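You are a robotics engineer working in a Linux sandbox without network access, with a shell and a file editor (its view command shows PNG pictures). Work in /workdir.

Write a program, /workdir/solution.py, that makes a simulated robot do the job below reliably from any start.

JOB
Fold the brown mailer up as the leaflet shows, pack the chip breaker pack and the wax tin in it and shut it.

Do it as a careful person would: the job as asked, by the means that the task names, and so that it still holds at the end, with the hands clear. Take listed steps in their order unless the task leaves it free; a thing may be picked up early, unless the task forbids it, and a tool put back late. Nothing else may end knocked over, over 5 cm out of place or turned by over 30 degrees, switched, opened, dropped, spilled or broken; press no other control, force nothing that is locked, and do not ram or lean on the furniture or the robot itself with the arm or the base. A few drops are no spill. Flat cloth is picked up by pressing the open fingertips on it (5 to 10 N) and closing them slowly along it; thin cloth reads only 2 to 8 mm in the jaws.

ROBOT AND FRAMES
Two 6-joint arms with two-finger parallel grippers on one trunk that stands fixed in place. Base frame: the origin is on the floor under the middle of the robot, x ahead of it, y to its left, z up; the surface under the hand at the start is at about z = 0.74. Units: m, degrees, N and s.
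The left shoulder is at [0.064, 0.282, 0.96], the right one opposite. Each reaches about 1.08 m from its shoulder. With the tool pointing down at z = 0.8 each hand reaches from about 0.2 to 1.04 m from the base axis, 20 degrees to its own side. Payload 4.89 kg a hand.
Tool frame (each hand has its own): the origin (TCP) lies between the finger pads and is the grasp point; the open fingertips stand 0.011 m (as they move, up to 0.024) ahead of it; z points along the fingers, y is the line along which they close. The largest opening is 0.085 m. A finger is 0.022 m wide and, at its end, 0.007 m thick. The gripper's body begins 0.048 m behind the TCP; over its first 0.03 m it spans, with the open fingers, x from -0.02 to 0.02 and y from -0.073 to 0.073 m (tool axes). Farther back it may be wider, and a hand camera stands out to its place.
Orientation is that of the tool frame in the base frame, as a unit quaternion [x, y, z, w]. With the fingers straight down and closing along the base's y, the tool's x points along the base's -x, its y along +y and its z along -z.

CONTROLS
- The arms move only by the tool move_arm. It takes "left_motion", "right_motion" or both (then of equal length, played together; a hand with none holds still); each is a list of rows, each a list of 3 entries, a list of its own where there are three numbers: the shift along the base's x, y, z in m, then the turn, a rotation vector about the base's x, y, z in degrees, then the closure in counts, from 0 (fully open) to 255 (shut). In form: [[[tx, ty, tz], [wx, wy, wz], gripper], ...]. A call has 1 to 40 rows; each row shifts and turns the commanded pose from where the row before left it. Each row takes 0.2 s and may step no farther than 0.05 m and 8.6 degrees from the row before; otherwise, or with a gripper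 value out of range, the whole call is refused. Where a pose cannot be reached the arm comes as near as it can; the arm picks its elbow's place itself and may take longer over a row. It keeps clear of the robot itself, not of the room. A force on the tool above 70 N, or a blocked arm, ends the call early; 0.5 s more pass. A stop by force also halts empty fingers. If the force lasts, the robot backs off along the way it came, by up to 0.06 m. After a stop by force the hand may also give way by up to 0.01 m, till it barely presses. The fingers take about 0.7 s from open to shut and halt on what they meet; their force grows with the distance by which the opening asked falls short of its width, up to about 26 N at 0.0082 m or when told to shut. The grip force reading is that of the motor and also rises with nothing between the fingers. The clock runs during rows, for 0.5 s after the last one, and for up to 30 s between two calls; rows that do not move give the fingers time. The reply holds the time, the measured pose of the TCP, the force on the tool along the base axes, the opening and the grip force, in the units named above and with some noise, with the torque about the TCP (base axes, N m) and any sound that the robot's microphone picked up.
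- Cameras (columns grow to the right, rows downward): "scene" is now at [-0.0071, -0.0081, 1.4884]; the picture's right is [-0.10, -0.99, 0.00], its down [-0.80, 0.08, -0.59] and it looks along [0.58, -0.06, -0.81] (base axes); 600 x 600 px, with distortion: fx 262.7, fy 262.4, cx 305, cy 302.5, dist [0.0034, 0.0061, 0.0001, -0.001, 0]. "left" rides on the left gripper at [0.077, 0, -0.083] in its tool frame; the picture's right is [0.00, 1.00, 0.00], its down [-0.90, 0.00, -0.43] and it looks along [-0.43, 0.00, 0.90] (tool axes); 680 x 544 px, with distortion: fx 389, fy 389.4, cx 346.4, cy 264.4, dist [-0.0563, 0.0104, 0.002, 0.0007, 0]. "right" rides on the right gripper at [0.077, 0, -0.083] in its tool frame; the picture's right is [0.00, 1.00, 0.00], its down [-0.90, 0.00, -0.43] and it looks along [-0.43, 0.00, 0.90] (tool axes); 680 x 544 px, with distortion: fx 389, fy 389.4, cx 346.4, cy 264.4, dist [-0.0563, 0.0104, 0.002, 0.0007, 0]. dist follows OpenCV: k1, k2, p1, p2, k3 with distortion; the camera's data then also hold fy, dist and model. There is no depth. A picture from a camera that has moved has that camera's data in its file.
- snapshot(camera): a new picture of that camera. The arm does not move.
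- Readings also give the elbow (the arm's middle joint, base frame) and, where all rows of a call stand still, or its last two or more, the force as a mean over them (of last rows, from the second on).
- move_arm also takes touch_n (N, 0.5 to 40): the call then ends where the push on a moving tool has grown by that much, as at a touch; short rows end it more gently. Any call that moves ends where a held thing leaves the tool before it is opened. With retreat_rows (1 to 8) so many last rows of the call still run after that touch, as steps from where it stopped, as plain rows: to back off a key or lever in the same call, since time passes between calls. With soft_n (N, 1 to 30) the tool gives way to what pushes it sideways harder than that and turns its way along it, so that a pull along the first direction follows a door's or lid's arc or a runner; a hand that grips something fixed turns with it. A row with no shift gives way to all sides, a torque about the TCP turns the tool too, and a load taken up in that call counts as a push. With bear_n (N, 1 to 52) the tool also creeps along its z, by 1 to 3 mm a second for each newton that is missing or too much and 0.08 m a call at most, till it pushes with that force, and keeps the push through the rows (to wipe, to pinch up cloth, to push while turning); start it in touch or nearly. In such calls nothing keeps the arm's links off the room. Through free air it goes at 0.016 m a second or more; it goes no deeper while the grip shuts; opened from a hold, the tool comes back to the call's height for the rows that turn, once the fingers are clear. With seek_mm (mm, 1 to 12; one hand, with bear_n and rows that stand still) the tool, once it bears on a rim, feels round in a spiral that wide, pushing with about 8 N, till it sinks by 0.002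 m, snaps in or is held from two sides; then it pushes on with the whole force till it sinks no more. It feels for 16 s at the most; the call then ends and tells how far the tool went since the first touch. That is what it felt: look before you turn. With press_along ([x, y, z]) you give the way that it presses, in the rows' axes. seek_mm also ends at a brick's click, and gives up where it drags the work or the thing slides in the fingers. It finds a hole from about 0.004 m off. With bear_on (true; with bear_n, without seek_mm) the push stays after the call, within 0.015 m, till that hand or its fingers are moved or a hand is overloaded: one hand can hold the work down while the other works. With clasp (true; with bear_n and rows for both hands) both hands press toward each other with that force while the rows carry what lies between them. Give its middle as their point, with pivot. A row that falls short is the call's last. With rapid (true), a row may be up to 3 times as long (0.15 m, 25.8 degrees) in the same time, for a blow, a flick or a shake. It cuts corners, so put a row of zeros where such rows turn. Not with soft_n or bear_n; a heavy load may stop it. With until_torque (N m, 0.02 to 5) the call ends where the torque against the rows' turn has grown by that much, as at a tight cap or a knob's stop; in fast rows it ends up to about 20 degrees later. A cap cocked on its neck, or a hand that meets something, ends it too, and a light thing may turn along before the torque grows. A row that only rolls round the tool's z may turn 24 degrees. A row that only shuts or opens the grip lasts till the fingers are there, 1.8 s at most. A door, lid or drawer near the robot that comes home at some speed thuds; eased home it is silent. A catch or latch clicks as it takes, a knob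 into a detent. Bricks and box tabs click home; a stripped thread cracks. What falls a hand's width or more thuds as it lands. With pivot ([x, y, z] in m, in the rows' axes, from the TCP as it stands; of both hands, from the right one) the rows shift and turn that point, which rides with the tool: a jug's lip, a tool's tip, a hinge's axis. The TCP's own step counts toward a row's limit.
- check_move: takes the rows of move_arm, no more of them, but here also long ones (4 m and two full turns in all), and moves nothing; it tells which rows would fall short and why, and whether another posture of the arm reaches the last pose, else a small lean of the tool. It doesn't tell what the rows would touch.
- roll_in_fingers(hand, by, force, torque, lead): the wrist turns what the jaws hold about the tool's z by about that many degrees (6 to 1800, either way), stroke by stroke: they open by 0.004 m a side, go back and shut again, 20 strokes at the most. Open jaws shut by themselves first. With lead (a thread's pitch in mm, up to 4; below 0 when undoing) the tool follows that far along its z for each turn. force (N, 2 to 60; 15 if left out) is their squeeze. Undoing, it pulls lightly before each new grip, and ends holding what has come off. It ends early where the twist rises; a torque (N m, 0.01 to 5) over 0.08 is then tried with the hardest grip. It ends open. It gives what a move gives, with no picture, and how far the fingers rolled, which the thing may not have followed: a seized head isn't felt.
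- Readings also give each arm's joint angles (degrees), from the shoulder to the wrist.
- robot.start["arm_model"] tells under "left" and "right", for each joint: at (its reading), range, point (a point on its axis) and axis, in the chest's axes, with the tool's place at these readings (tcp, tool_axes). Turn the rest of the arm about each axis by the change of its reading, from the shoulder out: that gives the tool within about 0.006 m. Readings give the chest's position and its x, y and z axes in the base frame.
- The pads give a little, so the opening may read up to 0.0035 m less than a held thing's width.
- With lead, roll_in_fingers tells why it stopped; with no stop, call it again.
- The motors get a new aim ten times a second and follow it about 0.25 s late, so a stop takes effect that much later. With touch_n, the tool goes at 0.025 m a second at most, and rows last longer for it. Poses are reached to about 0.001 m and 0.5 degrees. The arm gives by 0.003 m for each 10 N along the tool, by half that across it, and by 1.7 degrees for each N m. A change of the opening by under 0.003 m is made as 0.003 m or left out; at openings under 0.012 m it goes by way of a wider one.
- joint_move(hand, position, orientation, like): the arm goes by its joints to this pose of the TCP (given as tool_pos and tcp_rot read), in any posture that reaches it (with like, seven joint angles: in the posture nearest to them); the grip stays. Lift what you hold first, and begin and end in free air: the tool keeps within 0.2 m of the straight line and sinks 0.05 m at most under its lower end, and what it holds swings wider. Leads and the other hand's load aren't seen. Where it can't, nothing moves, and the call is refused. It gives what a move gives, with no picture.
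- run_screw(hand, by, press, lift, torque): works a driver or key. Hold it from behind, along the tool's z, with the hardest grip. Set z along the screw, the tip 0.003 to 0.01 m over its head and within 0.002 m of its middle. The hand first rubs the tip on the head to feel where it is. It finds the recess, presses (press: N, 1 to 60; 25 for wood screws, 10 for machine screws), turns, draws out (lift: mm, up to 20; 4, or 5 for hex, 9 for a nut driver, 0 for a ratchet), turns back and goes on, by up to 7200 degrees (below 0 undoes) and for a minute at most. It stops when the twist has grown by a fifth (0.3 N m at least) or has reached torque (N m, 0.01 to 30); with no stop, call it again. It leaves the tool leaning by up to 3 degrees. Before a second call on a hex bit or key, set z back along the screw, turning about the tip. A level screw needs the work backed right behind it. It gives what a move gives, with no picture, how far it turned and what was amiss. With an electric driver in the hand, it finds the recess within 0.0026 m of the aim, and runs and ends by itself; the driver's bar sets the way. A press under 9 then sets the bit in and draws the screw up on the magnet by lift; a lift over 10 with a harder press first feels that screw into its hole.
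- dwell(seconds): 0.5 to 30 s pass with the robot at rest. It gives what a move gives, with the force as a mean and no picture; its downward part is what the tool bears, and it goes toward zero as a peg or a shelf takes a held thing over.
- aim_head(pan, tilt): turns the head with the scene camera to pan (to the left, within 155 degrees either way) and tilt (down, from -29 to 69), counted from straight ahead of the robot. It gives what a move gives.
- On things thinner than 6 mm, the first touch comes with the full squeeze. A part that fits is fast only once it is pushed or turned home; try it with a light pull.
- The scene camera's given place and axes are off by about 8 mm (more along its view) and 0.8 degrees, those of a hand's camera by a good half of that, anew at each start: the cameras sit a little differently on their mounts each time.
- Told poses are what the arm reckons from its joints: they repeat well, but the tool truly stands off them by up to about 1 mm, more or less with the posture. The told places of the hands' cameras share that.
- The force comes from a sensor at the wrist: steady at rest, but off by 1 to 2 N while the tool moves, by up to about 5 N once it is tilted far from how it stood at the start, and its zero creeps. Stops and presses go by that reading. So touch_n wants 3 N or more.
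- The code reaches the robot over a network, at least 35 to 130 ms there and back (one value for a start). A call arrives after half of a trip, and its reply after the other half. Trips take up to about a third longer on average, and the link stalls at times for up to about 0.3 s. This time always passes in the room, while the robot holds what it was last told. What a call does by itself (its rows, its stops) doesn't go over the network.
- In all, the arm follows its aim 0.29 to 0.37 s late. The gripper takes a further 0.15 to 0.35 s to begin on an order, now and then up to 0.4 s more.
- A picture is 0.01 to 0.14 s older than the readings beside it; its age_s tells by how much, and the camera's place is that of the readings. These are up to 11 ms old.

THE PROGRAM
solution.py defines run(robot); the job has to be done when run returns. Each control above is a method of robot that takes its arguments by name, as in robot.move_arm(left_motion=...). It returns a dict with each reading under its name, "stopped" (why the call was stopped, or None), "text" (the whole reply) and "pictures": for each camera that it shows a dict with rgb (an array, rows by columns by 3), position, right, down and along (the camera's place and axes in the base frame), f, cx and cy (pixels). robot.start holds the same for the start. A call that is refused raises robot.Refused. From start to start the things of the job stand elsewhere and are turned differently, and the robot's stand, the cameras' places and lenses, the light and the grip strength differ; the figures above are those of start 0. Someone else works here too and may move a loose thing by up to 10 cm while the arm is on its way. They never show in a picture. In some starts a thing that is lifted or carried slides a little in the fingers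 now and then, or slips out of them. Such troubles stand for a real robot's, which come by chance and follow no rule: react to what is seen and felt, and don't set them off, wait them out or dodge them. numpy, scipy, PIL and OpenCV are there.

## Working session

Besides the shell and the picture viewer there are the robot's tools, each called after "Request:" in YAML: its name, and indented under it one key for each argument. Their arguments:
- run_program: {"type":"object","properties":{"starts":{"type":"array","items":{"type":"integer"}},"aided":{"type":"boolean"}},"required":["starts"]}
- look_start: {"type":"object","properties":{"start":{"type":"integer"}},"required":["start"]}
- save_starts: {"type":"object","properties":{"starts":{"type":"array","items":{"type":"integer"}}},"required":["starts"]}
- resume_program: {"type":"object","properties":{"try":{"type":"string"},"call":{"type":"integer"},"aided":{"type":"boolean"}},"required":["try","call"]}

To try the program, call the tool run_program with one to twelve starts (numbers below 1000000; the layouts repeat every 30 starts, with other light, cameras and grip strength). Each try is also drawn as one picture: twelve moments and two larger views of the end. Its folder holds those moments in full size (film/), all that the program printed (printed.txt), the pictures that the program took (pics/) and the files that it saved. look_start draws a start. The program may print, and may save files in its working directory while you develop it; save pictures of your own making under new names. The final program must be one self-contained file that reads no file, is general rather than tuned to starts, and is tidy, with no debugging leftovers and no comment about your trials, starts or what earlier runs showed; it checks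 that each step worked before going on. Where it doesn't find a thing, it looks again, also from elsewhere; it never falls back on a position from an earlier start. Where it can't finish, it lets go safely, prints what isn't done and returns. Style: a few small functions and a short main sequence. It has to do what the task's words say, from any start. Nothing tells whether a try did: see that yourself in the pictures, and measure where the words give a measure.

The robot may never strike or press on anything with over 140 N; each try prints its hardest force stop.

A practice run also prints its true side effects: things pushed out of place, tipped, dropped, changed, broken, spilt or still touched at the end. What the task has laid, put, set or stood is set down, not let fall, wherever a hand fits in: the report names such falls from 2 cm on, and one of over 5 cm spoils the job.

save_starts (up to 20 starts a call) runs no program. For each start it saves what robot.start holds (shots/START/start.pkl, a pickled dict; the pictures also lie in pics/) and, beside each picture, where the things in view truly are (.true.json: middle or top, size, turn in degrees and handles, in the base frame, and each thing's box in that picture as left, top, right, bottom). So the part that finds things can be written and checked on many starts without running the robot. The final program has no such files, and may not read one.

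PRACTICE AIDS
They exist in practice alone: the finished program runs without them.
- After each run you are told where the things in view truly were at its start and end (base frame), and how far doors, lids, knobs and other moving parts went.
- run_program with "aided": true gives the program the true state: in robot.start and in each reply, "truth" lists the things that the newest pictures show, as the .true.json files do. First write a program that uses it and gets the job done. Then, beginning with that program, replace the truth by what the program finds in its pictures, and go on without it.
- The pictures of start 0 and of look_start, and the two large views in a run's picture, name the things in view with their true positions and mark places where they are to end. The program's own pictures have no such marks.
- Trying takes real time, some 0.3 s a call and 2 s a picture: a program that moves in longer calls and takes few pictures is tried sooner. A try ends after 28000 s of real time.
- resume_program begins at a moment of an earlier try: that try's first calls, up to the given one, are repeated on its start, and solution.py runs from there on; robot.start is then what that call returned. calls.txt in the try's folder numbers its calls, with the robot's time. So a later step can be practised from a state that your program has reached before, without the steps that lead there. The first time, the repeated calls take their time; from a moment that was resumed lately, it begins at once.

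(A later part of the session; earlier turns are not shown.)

```bash
cd /workdir; cat runs/043_start10/log.txt | head -80; wc -l src/*.py
```

```text
right hand would fall short: row 32, 33, 34, 35, 36, 37 (row 32: the arm would meet the robot's body; short by 0.005 m and 0.0 degrees; no clear posture reaches the last pose from here)
-90 0 0 0.8: 0.05:170B -0.05:170B -0.12:170B -0.2:200B -0.28:280B -0.36:310B -0.44:320B
0 0 0 0.8: 0.05:170B -0.05:170B -0.12:170B -0.2:200B -0.28:280B -0.36:310B -0.44:320B
-90 0 0 0.9: 0.05:ok -0.05:ok -0.12:ok -0.2:ok -0.28:220B -0.36:260B -0.44:240B
-90 0 0 1.05: 0.05:ok -0.05:ok -0.12:ok -0.2:ok -0.28:ok -0.36:190B -0.44:220B
-90 22 0 0.8: 0.05:170B -0.05:170B -0.12:230B -0.2:290B -0.28:310B -0.36:310B -0.44:280B
-90 22 -12 0.8: 0.05:170B -0.05:170B -0.12:280B -0.2:350B -0.28:370B -0.36:370B -0.44:340B
-90 22 -12 0.86: 0.05:ok -0.05:ok -0.12:240B -0.2:320B -0.28:340B -0.36:330B -0.44:290B
-90 15 -25 0.86: 0.05:ok -0.05:ok -0.12:260B -0.2:360B -0.28:400B -0.36:410B -0.44:390B
-90 55 0 0.8: 0.05:170B -0.05:270B -0.12:310B -0.2:320B -0.28:290B -0.36:250B -0.44:210B
0 28 0 0.8: 0.05:170B -0.05:170B -0.12:260B -0.2:300B -0.28:320B -0.36:300B -0.44:260B
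0 0 -35 0.85: 0.05:120B -0.05:ok -0.12:ok -0.2:350B -0.28:420B -0.36:450B -0.44:460B
-90 -10 0 0.78: 0.05:170B -0.05:170B -0.12:170B -0.2:170B -0.28:250B -0.36:300B -0.44:320B
   95 src/a_geo.py
  329 src/b_vis.py
  117 src/c_mot.py
   73 src/d_bench.py
  488 src/e_steps.py
 1102 total
```

```bash
cd /workdir; cat src/a_geo.py src/b_vis.py
```

```text
"""Fold a die-cut mailer, pack the chip breaker pack and the wax tin, and shut it.

Lengths are in mm, angles in degrees. Moves are laid out in the mailer's frame: its origin is on the
table under the middle of the floor panel, u points to the right, v towards the lid and z up.
A side is RIGHT (+1) or LEFT (-1); it names both a hand and a half of the mailer.
"""
import itertools
import re
from collections import namedtuple

import cv2
import numpy as np
from scipy.spatial.transform import Rotation

RIGHT, LEFT = 1, -1
NAME = {RIGHT: "right", LEFT: "left"}
TABLE = 740.0
UP = np.array([0.0, 0.0, 1.0])


class Trouble(Exception):
    """A step went wrong and may be tried again."""


class Lost(Trouble):
    """The mailer is not seen where it was."""


class GiveUp(Exception):
    """The job cannot be finished."""


# ---------------------------------------------------------------- poses of the tool

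def vec(*parts):
    return np.array(parts, float)


def sin(angle):
    return np.sin(np.radians(angle))


def cos(angle):
    return np.cos(np.radians(angle))


def turn(axis, angle):
    return Rotation.from_rotvec(np.multiply(axis, angle, dtype=float), degrees=True)


class Pose(namedtuple("Pose", "point rot width")):
    """Place of the TCP, orientation of the tool and opening of the fingers."""

    def shift(self, *by):
        return self._replace(point=self.point + np.ravel(by))

    def turned(self, axis, angle):
        return Pose(turn(axis, angle).apply(self.point), turn(axis, angle) * self.rot, self.width)

    def opened(self, width):
        return self._replace(width=width)


def tool(camera=-90, out=0, back=0, side=RIGHT):
    """Fingers down with the camera at this bearing from outward, then leant outward and to the back."""
    if side == LEFT:
        camera, out = 180 - camera, -out
    return turn((-back, out, 0), 1) * turn(UP, camera - 180) * Rotation.from_quat([0, 1, 0, 0])


def finger_length(width):
    """How far the fingertips stand ahead of the TCP."""
    return np.sqrt(57.5 ** 2 - (width / 2 - 5.7) ** 2) - 33.2


def tip(point, rot, width=0):
    """The middle between the fingertips at this point."""
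    return Pose(vec(*point) - rot.apply([0, 0, finger_length(width)]), rot, width)


def against(point, normal, rot):
    """The shut fingertips touching the plane with this point and normal."""
    x, y, z = np.abs(rot.inv().apply(normal))
    return tip(vec(*point) + normal * (11 * x + max(6.5 * y, 12.5 * y - 6 * z)), rot)


def corner(point, rot):
    """The shut fingertips' edge that faces away from the camera at this point."""
    return tip(point + rot.apply([11, 0, 0]), rot)


def lookout(side):
    """Where a hand waits: above all flaps, with the mailer in view of its camera."""
    return tip((200 * side, 10, 280), tool(-90, 22, 3, side))


# ---------------------------------------------------------------- the things, as hinged convex prisms

def both_halves(outline):
    return outline + [(-u, v) for u, v in reversed(outline)]


def mailer_panels():
    """For each panel of the flat blank: its parent, a point on its crease, the crease's axis, its outlines."""
    panels = {
        "floor": (None, (0, 0), (0, 0), [both_halves([(98.3, -54), (98.3, 54)])]),
        "front wall": ("floor", (0, -54), (-1, 0), [both_halves([(95, -54), (95, -112.5)])]),
        "back wall": ("floor", (0, 54), (1, 0), [both_halves([(95, 54), (95, 113)])]),
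        "lid": ("back wall", (0, 113), (1, 0), [both_halves([(87, 113), (87, 217.6)])]),
        "tuck": ("lid", (0, 217.6), (1, 0), [both_halves([(82, 217.6), (82, 255), (77, 265), (67, 270)])]),
    }
    ear = [(95, 56), (142, 56), (145, 59), (145, 95), (120, 109), (95, 110.5)]
    wing = [(87, 115), (100, 118), (112, 126), (125, 141), (136.5, 158), (136.5, 193), (87, 211)]
    inner = [(164.1, -51), (220.5, -48), (220.5, 48), (164.1, 51)]
    tab = [(218, 18), (223, 18), (223, 38), (218, 38)]
    for side, name in NAME.items():
        for part, parent, crease, outlines in (
                ("front ear", "front wall", 95, [[(u, -v) for u, v in ear]]),
                ("back ear", "back wall", 95, [ear]),
                ("wing", "lid", 87, [wing]),
                ("outer wall", "floor", 98.3, [[(98.3, -54), (157.4, -55), (157.4, 55), (98.3, 54)]]),
                ("wall top", name + " outer wall", 157.4, [[(157.4, -51), (164.1, -51), (164.1, 51), (157.4, 51)]]),
                ("inner wall", name + " wall top", 164.1, [inner, tab, [(u, -v) for u, v in tab]])):
            panels[f"{name} {part}"] = (parent, (crease * side, 0), (0, -side),
                                        [[(u * side, v) for u, v in outline] for outline in outlines])
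    return panels


class Thing:
    """A model of a thing. `state` holds its place (x, y, z, yaw) and the angle of each crease."""

    def __init__(self, name, panels, height, colour):
        self.name, self.height, self.colour = name, height, colour
        self.state = {"x": 0.0, "y": 0.0, "z": TABLE, "yaw": 0.0}
        self.panels, self.prisms = {}, []
        for panel, (parent, point, axis, outlines) in panels.items():
            flat = vec(*[(u, v, z) for outline in outlines for z in (0, height) for u, v in outline])
            self.panels[panel] = (parent, vec(*point, height / 2), np.radians(vec(*axis, 0)), flat)
            for outline in outlines:
                first = self.prisms[-1][-1] + 1 if self.prisms else 0
                self.prisms.append(np.arange(first, first + 2 * len(outline)))
            if parent:
                self.state[panel] = 0.0

    def frame(self):
        return vec(self.state["x"], self.state["y"], self.state["z"]), turn(UP, self.state["yaw"])

    def point(self, *local):
        origin, rot = self.frame()
        return origin + rot.apply(local)

    def corners(self, **changes):
        """All corners in the base frame, with these changes to the state."""
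        state = {**self.state, **changes}
        placed = {None: (cv2.Rodrigues(UP * np.radians(state["yaw"]))[0], vec(state["x"], state["y"], state["z"]))}
        points = []
        for panel, (parent, point, axis, flat) in self.panels.items():
            rot, shift = placed[parent]
            folded = rot @ cv2.Rodrigues(axis * state.get(panel, 0))[0]
            placed[panel] = folded, shift + (rot - folded) @ point
            points.append(flat @ folded.T + placed[panel][1])
        return np.vstack(points)


def solid(name, outline, height, colour):
    return Thing(name, {"body": (None, (0, 0), (0, 0), [outline])}, height, colour)


def ramp(value, low, high):
    return np.clip((value - low) / (high - low), 0, 1)


def warmth(rgb):
    return (rgb[..., 0] - rgb[..., 2]) / (rgb[..., 0] + rgb[..., 2] + 0.15)


def brown(rgb):
    return ramp(warmth(rgb), 0.04, 0.17)


def navy(rgb):
    """Dark blue, and the white print on it."""
    plain = cv2.morphologyEx(rgb, cv2.MORPH_OPEN, np.ones((5, 5)))
    blue = ramp(-warmth(plain), 0.08, 0.18) * ramp(-plain[..., 2], -1.8, -1.5)
    return cv2.morphologyEx(blue, cv2.MORPH_CLOSE, np.ones((9, 9)))


def green_rimmed(rgb):
    """A green rim and the pale label next to it."""
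    rim = ramp((rgb[..., 1] - np.maximum(rgb[..., 0], rgb[..., 2])) / (rgb[..., 1] + 0.3), 0.025, 0.08)
    label = ramp(rgb[..., 1], 1.2, 1.5) * ramp(-warmth(rgb), -0.18, -0.13) * cv2.dilate(rim, np.ones((31, 31)))
    return cv2.morphologyEx(np.maximum(rim, label), cv2.MORPH_CLOSE, np.ones((7, 7)))


# ---------------------------------------------------------------- pictures

class View:
    """A picture, undistorted, with a mask of what the arms leave open."""

    def __init__(self, picture, mount, arms):
        self.mount = mount
        self.place = 1000 * vec(*picture["position"])
        self.axes = vec(picture["right"], picture["down"], picture["along"])
        self.focal, self.centre = vec(picture["f"], picture["fy"]), vec(picture["cx"], picture["cy"])
        lens = vec((self.focal[0], 0, self.centre[0]), (0, self.focal[1], self.centre[1]), (0, 0, 1))
        self.raw = cv2.GaussianBlur(cv2.undistort(np.float32(picture["rgb"]), lens, vec(*picture["dist"])), (0, 0), 0.8)
        self.size = self.raw.shape[:2]
        in_front = [hull for hull in arms if ((hull - self.place) @ self.axes[2]).min() > 3]
        self.open = np.uint8((self.raw.sum(2) > 0) & (paint(self.size, map(self.project, in_front)) == 0))
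        self.open = cv2.erode(self.open, np.ones((5, 5)), borderValue=0)
        self.rgb, self.maps = self.raw, {}

    def balance(self, spot):
        """Scale the colours so that the grey of the table round this spot is about (1, 1, 1)."""
        around = self.from_above(self.raw * self.open[..., None], spot[:2] - 200, (81, 81), 5, TABLE).reshape(-1, 3)
        grey = around[(around.min(1) > 15) & (np.abs(warmth(around)) < 0.12)]
        if len(grey) < 100:
            grey = self.raw[self.open > 0]
        self.rgb, self.maps = self.raw / np.float32(np.median(grey, axis=0)), {}
        return self

    def share(self, thing):
        """For each pixel, how much it has the colour of the thing (0 to 1)."""
        if thing.name not in self.maps:
            self.maps[thing.name] = np.float32(thing.colour(self.rgb))
        return self.maps[thing.name]

    def project(self, points, nudge=0):
        """Pixels of points in the base frame. The mount's error is a shift and a turn in the camera's axes."""
        mount = self.mount + nudge
        seen = (points - self.place) @ self.axes.T @ cv2.Rodrigues(np.radians(mount[3:]))[0] + mount[:3]
        return seen[..., :2] / np.maximum(seen[..., 2:], 3) * self.focal + self.centre

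    def from_above(self, image, low, shape, cell, height):
        """The image on a level grid: columns run along x and rows along y, from the corner `low`."""
        rows, columns = np.indices(shape)
        points = np.dstack([low[0] + cell * columns, low[1] + cell * rows, np.full(shape, height)])
        return sample(image, self.project(points))


def sample(image, pixels):
    return cv2.remap(image, np.float32(pixels), None, cv2.INTER_LINEAR)


def paint(size, point_sets):
    """A mask of the convex hulls of these sets of pixels."""
    mask = np.zeros(size, np.uint8)
    for points in point_sets:
        cv2.fillConvexPoly(mask, cv2.convexHull(np.int32(np.clip(points, -8000, 8000) * 8)), 1, shift=3)
    return mask


def arm_hulls(pose, elbow, shoulder):
    """Convex hulls round the fingers, linkage, body and camera of a hand, and round its arm."""
    end, half = finger_length(pose.width), pose.width / 2
    parts = (((-14, 14, half + 16, end + 2), (-14, 14, half + 17, end - 45)),
             ((-20, 20, half + 28, end - 36), (-20, 20, 76, -80)),
             ((-58, 42, 76, -75), (-62, 62, 62, -330)),
             ((38, 102, 20, -80), (38, 102, 20, -128)))
    hand = [pose.point + pose.rot.apply([(x, y * sign, z) for *xs, y, z in part for x in xs for sign in NAME])
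            for part in parts]
    cube = vec(*itertools.product((-1, 1), repeat=3))
    return hand + [shoulder + cube * (110, 170, 90), elbow + cube * 90,
                   pose.point + pose.rot.apply((0, 0, -290) + cube * (150, 150, 90))]


# ---------------------------------------------------------------- finding things in pictures

def search(thing, view, centre, reach, yaws):
    """Put the thing where its outline matches its colour best, within `reach` of `centre`; False if nowhere."""
    cell, level, centre = 4.0, thing.state["z"] + thing.height, centre[:2]
    outlines = []
    for yaw in yaws:
        rays = thing.corners(x=centre[0], y=centre[1], yaw=yaw) - view.place
        outlines.append((view.place[:2] + rays[:, :2] * (level - view.place[2]) / rays[:, 2:] - centre) / cell)
    half = int(np.abs(outlines).max()) + 6
    edge = half + int(reach / cell)
    share = view.from_above(view.share(thing) * view.open, centre - edge * cell, (2 * edge + 1,) * 2, cell, level)
    found = []
    for yaw, outline in zip(yaws, outlines):
        inside = paint((2 * half + 1,) * 2, [outline[prism] + half for prism in thing.prisms])
        rim = cv2.dilate(inside, np.ones((9, 9))) - inside
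        match = cv2.matchTemplate(share, np.float32(inside / inside.sum() - rim / rim.sum()), cv2.TM_CCORR)
        _, best, _, where = cv2.minMaxLoc(match)
        found.append((best, yaw, *(centre + (vec(*where) + half - edge) * cell)))
    best, yaw, x, y = max(found)
    if best > 0.4:
        thing.state.update(x=x, y=y, yaw=yaw)
    return best > 0.4


def overlap(thing, views, **changes):
    """How well the thing's outline covers its colour and nothing else, in pixels."""
    corners, total = thing.corners(**changes), 0
    for view in views:
        pixels = view.project(corners)
        mask = paint(view.size, [pixels[prism] for prism in thing.prisms]) & view.open
        total += (2 * cv2.mean(view.share(thing), mask)[0] - 1) * cv2.countNonZero(mask)
    return total


def scan(thing, views, ranges):
    """Try all combinations of these crease angles, and keep the best if it beats the present ones clearly."""
    tries = [dict(zip(ranges, angles)) for angles in itertools.product(*ranges.values())]
    scores = [overlap(thing, views, **changes) for changes in tries]
    if max(scores) > overlap(thing, views) + 100:
        thing.state.update(tries[int(np.argmax(scores))])


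def outline_points(thing, view, pixels):
    """Points on the visible outline: weights of the corners that give them, and their outward normals."""
    weights, normals, unit = [], [], np.eye(len(pixels))
    for prism in thing.prisms:
        hull = prism[cv2.convexHull(np.float32(pixels[prism]), returnPoints=False)[:, 0]]
        for a, b in zip(hull, np.roll(hull, -1)):
            along = pixels[b] - pixels[a]
            length = np.hypot(*along)
            if 3 < length < 2000:
                count = int(length / 6) + 1
                part = (np.arange(count)[:, None] + 0.5) / count
                weights.append(unit[a] * (1 - part) + unit[b] * part)
                normals += [vec(along[1], -along[0]) / length] * count
    weights, normals = np.vstack(weights), np.array(normals)
    beside = (weights @ pixels)[:, None] + normals[:, None] * vec(2, 5)[:, None]
    free = np.float32(view.open & ~paint(view.size, [pixels[prism] for prism in thing.prisms]))
    seen = sample(free, beside).min(1) > 0.5
    return weights[seen], normals[seen]


def edge_offsets(thing, view, points, normals, reach):
    """How far along its normal from each point the thing's colour ends; NaN where no such edge is near."""
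    offsets = np.arange(-reach - 4, reach + 5)
    lines = points[:, None] + normals[:, None] * offsets[:, None]
    drop = cv2.filter2D(sample(view.share(thing), lines), -1, vec((1, 2, 2, 0, -2, -2, -1)) / 5)
    drop *= cv2.erode(sample(view.open, lines), np.ones((1, 7)))
    best = (drop - 0.3 * np.abs(offsets) / reach)[:, 4:-4].argmax(1) + 4
    before, top, after = (drop[np.arange(len(best)), best + k] for k in (-1, 0, 1))
    exact = offsets[best] + np.clip((after - before) / (2 * np.maximum(2 * top - before - after, 1e-3)), -1, 1)
    return np.where(top > 0.4, exact, np.nan)


def fit(thing, views, play, mounts=(), reaches=(24, 16, 10, 6, 4, 3, 3)):
    """Fit the outline to the pictures; gives the share of it that then lies on an edge.

    `play` tells how far each entry of the state is likely to be off. `mounts` lists (mount, play) of the
    cameras whose mounting errors are to be fitted, too.
    """
    spread = np.concatenate([list(play.values())] + [spread for _, spread in mounts])
    moved, agreeing = np.zeros(len(spread)), 0
    for reach in reaches:
        corners = thing.corners()
        varied = [thing.corners(**{key: thing.state[key] + 0.1}) for key in play]
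        slopes, errors = [], []
        for view in views:
            pixels = view.project(corners)
            weights, normals = outline_points(thing, view, pixels)
            if not len(weights):
                continue
            changed = [view.project(points) for points in varied]
            changed += [view.project(corners, 0.1 * nudge * (mount is view.mount))
                        for mount, _ in mounts for nudge in np.eye(6)]
            slopes.append(np.array([(weights @ (other - pixels) * normals).sum(1) for other in changed]).T / 0.1)
            errors.append(edge_offsets(thing, view, weights @ pixels, normals, reach))
        if not errors:
            return 0
        slopes, errors = np.vstack(slopes), np.concatenate(errors)
        agreeing = np.mean(np.abs(errors) < 2)
        slopes, errors = slopes[~np.isnan(errors)], errors[~np.isnan(errors)]
        change = np.zeros(len(spread))
        for _ in range(4):
            trust = 1 / (1 + ((errors - slopes @ change) / (reach / 4)) ** 2) / (reach / 2) ** 2
            change = np.linalg.solve(slopes.T * trust @ slopes + np.diag(spread ** -2.0),
                                     slopes.T * trust @ errors - moved / spread ** 2)
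        moved += change
        for key, by in zip(play, change):
            thing.state[key] += by
        for (mount, _), by in zip(mounts, change[len(play):].reshape(-1, 6)):
            mount += by
    return agreeing


def best_place(mailer, view, shoulders, effort):
    """The shift and turn that leave the flat blank with room round it and well within reach.

    They are nought unless they gain more than `effort`.
    """
    cell, (origin, rot) = 4.0, mailer.frame()
    low = origin[:2] - 560
    top = view.from_above(view.rgb, low, (281, 281), cell, TABLE)
    shade = np.log(cv2.GaussianBlur(top, (0, 0), 0.8) + 0.1)
    slope = np.hypot(cv2.Sobel(shade, -1, 1, 0), cv2.Sobel(shade, -1, 0, 1)).max(2) / 8
    corners = (mailer.corners()[:, :2] - low) / cell
    blank = cv2.dilate(paint(slope.shape, [corners[prism] for prism in mailer.prisms]), np.ones((7, 7)))
    _, areas = cv2.connectedComponents(np.uint8(slope < 0.03) & ~blank, connectivity=4)
    beside = rot.apply([(u * side, v, 0) for side in NAME for u, v in ((170, 80), (165, 130), (160, 190), (115, 240))])
    columns, rows = np.int32((origin + beside)[:, :2] - low).T // int(cell)
    table = np.isin(areas, [area for area in areas[rows, columns] if area and (areas == area).sum() > 400])
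    free = cv2.morphologyEx(np.uint8(table) | blank, cv2.MORPH_CLOSE, np.ones((3, 3)))
    room = cv2.distanceTransform(free, cv2.DIST_L2, 5) * cell

    # Points round the blank and where the fingers work: the room wanted at each, and what it costs to lack it.
    front = both_halves([(60, -112), (120, -109), (145, -95), (221, -48), (240, 0)]) + [(32, -135)]
    back = both_halves([(221, 48), (185, 50), (145, 65), (145, 95), (115, 125), (136, 158), (136, 193), (105, 205),
                        (82, 235), (77, 265), (25, 270)])
    spots = vec(*[(*spot, 12, 2) for spot in front], *[(*spot, 18, 8) for spot in back], (112, 225, 60, 3))
    moves = vec(*itertools.product(range(-120, 121, 10), range(-120, 121, 10), range(-45, 46, 3)))

    def placed(points, part=1.0):
        yaw = np.radians(mailer.state["yaw"] + part * moves[:, 2:])
        plane = (points[:, 0] + 1j * points[:, 1]) * np.exp(1j * yaw)
        return np.dstack([plane.real, plane.imag]) + (origin[:2] + part * moves[:, :2])[:, None]

    def cramped(points, part):
        return (1 - ramp(sample(room, (placed(points, part) - low) / cell) / points[:, 2], 0, 1)) ** 2 @ points[:, 3]

    swept = spots[len(front):-1] * (1, 1, 0.4, 1)
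    cost = cramped(spots, 1) + sum(cramped(swept, part) for part in (0.25, 0.5, 0.75))
    for side, shoulder in shoulders.items():
        wrist = placed(vec((300 * side, 40), (380 * side, 40)))
        cost += (np.maximum(0, 350 - np.linalg.norm(wrist - shoulder[:2], axis=2).min(1)) / 45) ** 2
    cost += (np.maximum(0, origin[0] + moves[:, 0] - 560) / 80) ** 2
    cost += (((mailer.state["yaw"] + moves[:, 2] + 270) % 360 - 180) / 25) ** 2
    cost += ((moves / (150, 150, 90)) ** 2).sum(1) + effort * moves.any(1)
    return moves[cost.argmin()]
```

```bash
cd /workdir; cat src/c_mot.py src/d_bench.py
```

```text
# ---------------------------------------------------------------- moving the hands

class Hands:
    """Drives both hands along poses given in the frame of `box`, and keeps their readings."""

    def __init__(self, robot, box):
        self.robot, self.box, self.reply = robot, box, robot.start
        self.aim = {side: self.read(side) for side in NAME}
        self.tare = {side: np.zeros(3) for side in NAME}
        self.heard = ""

    def read(self, side):
        """The measured pose in the base frame."""
        name = NAME[side]
        return Pose(1000 * vec(*self.reply[name + "_tool_pos"]), Rotation.from_quat(self.reply[name + "_tcp_rot"]),
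                    1000 * self.reply[name + "_opening"])

    def to_base(self, pose):
        origin, rot = self.box.frame()
        return Pose(origin + rot.apply(pose.point), rot * pose.rot, pose.width)

    def to_box(self, pose):
        origin, rot = self.box.frame()
        return Pose(rot.inv().apply(pose.point - origin), rot.inv() * pose.rot, pose.width)

    def aimed(self, side):
        return self.to_box(self.aim[side])

    def measured(self, side):
        return self.to_box(self.read(side))

    def force(self, side):
        return self.box.frame()[1].inv().apply(self.reply[NAME[side] + "_wrist_force"] - self.tare[side])

    def settle(self, side):
        """Take the present pose as the commanded one."""
        self.aim[side] = self.read(side).opened(self.aim[side].width)

    def zero(self, side):
        """In free air: take the present force reading as no force."""
        self.tare[side] = vec(*self.reply[NAME[side] + "_wrist_force"])
        self.settle(side)

    def wait(self, seconds):
        self.reply = self.robot.dwell(seconds=seconds)

    def move(self, side, *poses, step=45, touch=None):
        return self.move_both({side: poses}, step, touch)

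    def move_both(self, paths, step=45, touch=None):
        """Follow the paths in rows of at most `step`; True if a touch of `touch` newtons ended them."""
        paths = {side: [self.to_base(pose) for pose in path] for side, path in paths.items()}
        rows = split(self.aim, paths, step)
        while rows:
            bearing = {side: self.aim[side] for side in NAME if side not in paths and self.force(side)[2] > 3}
            stop = self.send(rows[:40], touch)
            if not stop:
                rows = rows[40:]
                continue
            if bearing:  # A stop also slackens the hand that holds the work down.
                self.send(split(self.aim, {side: [pose] for side, pose in bearing.items()}, 4))
            if "held thing" in stop:
                row = re.search(r"row (\d+)", stop)
                rows = rows[int(row.group(1)) if row else 1:] or rows[-1:]
                rows = split(self.aim, {side: [row[side] for row in rows] for side in paths}, 45)
            elif touch and "touch" in stop:
                return True
            else:
                raise Trouble(stop)
        return False

    def send(self, rows, touch=None):
        order = {"touch_n": touch} if touch else {}
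        for side in rows[0]:
            poses = [self.aim[side]] + [row[side] for row in rows]
            order[NAME[side] + "_motion"] = [
                [((b.point - a.point) / 1000).tolist(), (b.rot * a.rot.inv()).as_rotvec(degrees=True).tolist(),
                 int(round(np.clip(255 - 3 * b.width, 0, 255)))] for a, b in zip(poses, poses[1:])]
        self.reply = self.robot.move_arm(**order)
        self.aim.update(rows[-1])
        if self.reply["stopped"]:
            for side in NAME:
                self.settle(side)
        self.heard += " ".join(re.findall(r"heard:.*", self.reply["text"]))
        return self.reply["stopped"]

    def push(self, side, normal, force, first, stiffness=3.0, slack=1.0, most=20):
        """Go against `normal`, by `first` and then by feel, till the tool bears with `force`; True if it does."""
        axis = self.aimed(side).rot.apply(UP)
        way = -(normal + axis * (axis @ normal))
        way /= -way @ normal
        by = gone = first
        while gone <= most:
            self.move(side, self.aimed(side).shift(way * by), step=4)
            missing = force - self.force(side) @ normal
            if missing < slack:
                return True
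            by = np.clip(missing / stiffness, 0.5, max(2.5, force / 6))
            gone += by
        return False


def split(aim, paths, step):
    """Rows of poses from `aim` through the paths, each within the limits of one row."""
    rows, last = [], {side: aim[side] for side in paths}
    for k in range(max(map(len, paths.values()))):
        goal = {side: path[min(k, len(path) - 1)] for side, path in paths.items()}
        shifts = {side: goal[side].point - last[side].point for side in paths}
        turns = {side: (goal[side].rot * last[side].rot.inv()).as_rotvec(degrees=True) for side in paths}
        count = int(max(max(np.linalg.norm(shifts[side]) / step, np.linalg.norm(turns[side]) / 8.4)
                        for side in paths) - 1e-6) + 1
        rows += [{side: Pose(last[side].point + part * shifts[side], turn(turns[side], part) * last[side].rot,
                             goal[side].width) for side in paths} for part in np.arange(1, count + 1) / count]
        last = goal
    return rows


# ---------------------------------------------------------------- hands and cameras together

class Bench(Hands):
    """The hands, the cameras, and what these have shown of the three things."""

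    def __init__(self, robot):
        self.mailer = Thing("mailer", mailer_panels(), 3, brown)
        self.pack = solid("chip breaker pack", both_halves([(67.5, -27.5), (67.5, 27.5)]), 16, navy)
        self.tin = solid("wax tin", [(27 * cos(a), 27 * sin(a)) for a in range(0, 360, 20)], 17, green_rimmed)
        super().__init__(robot, self.mailer)
        self.mounts = {camera: np.zeros(6) for camera in ("scene", "left", "right")}
        self.shoulders = {side: 1000 * (vec(*robot.start["chest position"]) + robot.start["arm_model"][name]["point"][0])
                          for side, name in NAME.items()}
        self.exits = {side: [] for side in NAME}
        self.mailer.state.update(x=450, yaw=-90)

    def angle(self, panel):
        return self.mailer.state[panel]

    def view(self, camera):
        arms = [hull for side, name in NAME.items() for hull in
                arm_hulls(self.read(side), 1000 * vec(*self.reply[name + "_elbow"]), self.shoulders[side])]
        picture = self.robot.snapshot(camera=camera)["pictures"][camera]
        return View(picture, self.mounts[camera], arms).balance(self.mailer.point(0, 110, 0))

    def view_from(self, side, pose):
        self.move(side, pose, pose)
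        return self.view(NAME[side])

    def find(self, thing):
        """Search the table with the head camera, with the hands out of its way; gives the view."""
        aside = {side: Pose(vec(500, -400 * side, TABLE + 340), Rotation.from_quat([0, 1, 0, 0]), 0) for side in NAME}
        rise = {side: max(0, TABLE + 320 - self.aim[side].point[2]) for side in NAME}
        self.move_both({side: [self.aimed(side).shift(0, 0, rise[side]), self.to_box(aside[side])] for side in NAME})
        for gaze in (None, (0, 55), (30, 55), (-30, 55), (0, 45)):
            if gaze:
                self.reply = self.robot.aim_head(pan=gaze[0], tilt=gaze[1])
            view = self.view("scene")
            if search(thing, view, vec(600, 0), 500, range(-180, 180, 6)):
                fit(thing, [view.balance(self.mailer.point(0, 110, 0))], PLACE, reaches=(6, 4, 3))
                return view
        raise GiveUp(f"the {thing.name} is not to be seen")

    def look(self, side, expected=None):
        """Bring the mailer's model up to date with this hand's camera.

        `expected` holds the angles at which the creases that were just worked on should have come to rest.
        """
        mailer, view = self.mailer, self.view_from(side, lookout(side))
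        mailer.state.update(expected or {})
        for panel in expected or {}:
            scan(mailer, [view], {panel: range(0, 121, 8)})
        before = dict(mailer.state)
        play = {"x": 6, "y": 6, "yaw": 2, **{panel: 4 for panel in mailer.state if panel in mailer.panels}}
        if fit(mailer, [view], play) > 0.55:
            return view
        mailer.state.update(before)
        if search(mailer, view, mailer.point(0, 0, 0), 140, before["yaw"] + np.arange(-45, 46, 3)):
            if fit(mailer, [view], play) > 0.5:
                return view
        mailer.state.update(before)
        raise Lost("the mailer does not look as it should")

    def withdraw(self, side):
        """Leave the work by the way noted in `exits`, and go to the lookout."""
        here = self.measured(side).opened(self.aim[side].width)
        way = [here.shift(offset) for offset in self.exits[side]] or [here]
        self.exits[side] = []
        self.move(side, *way, way[-1].shift(0, 0, max(0, 150 - way[-1].point[2])), lookout(side))


PLACE = {"x": 20, "y": 20, "yaw": 5}
```

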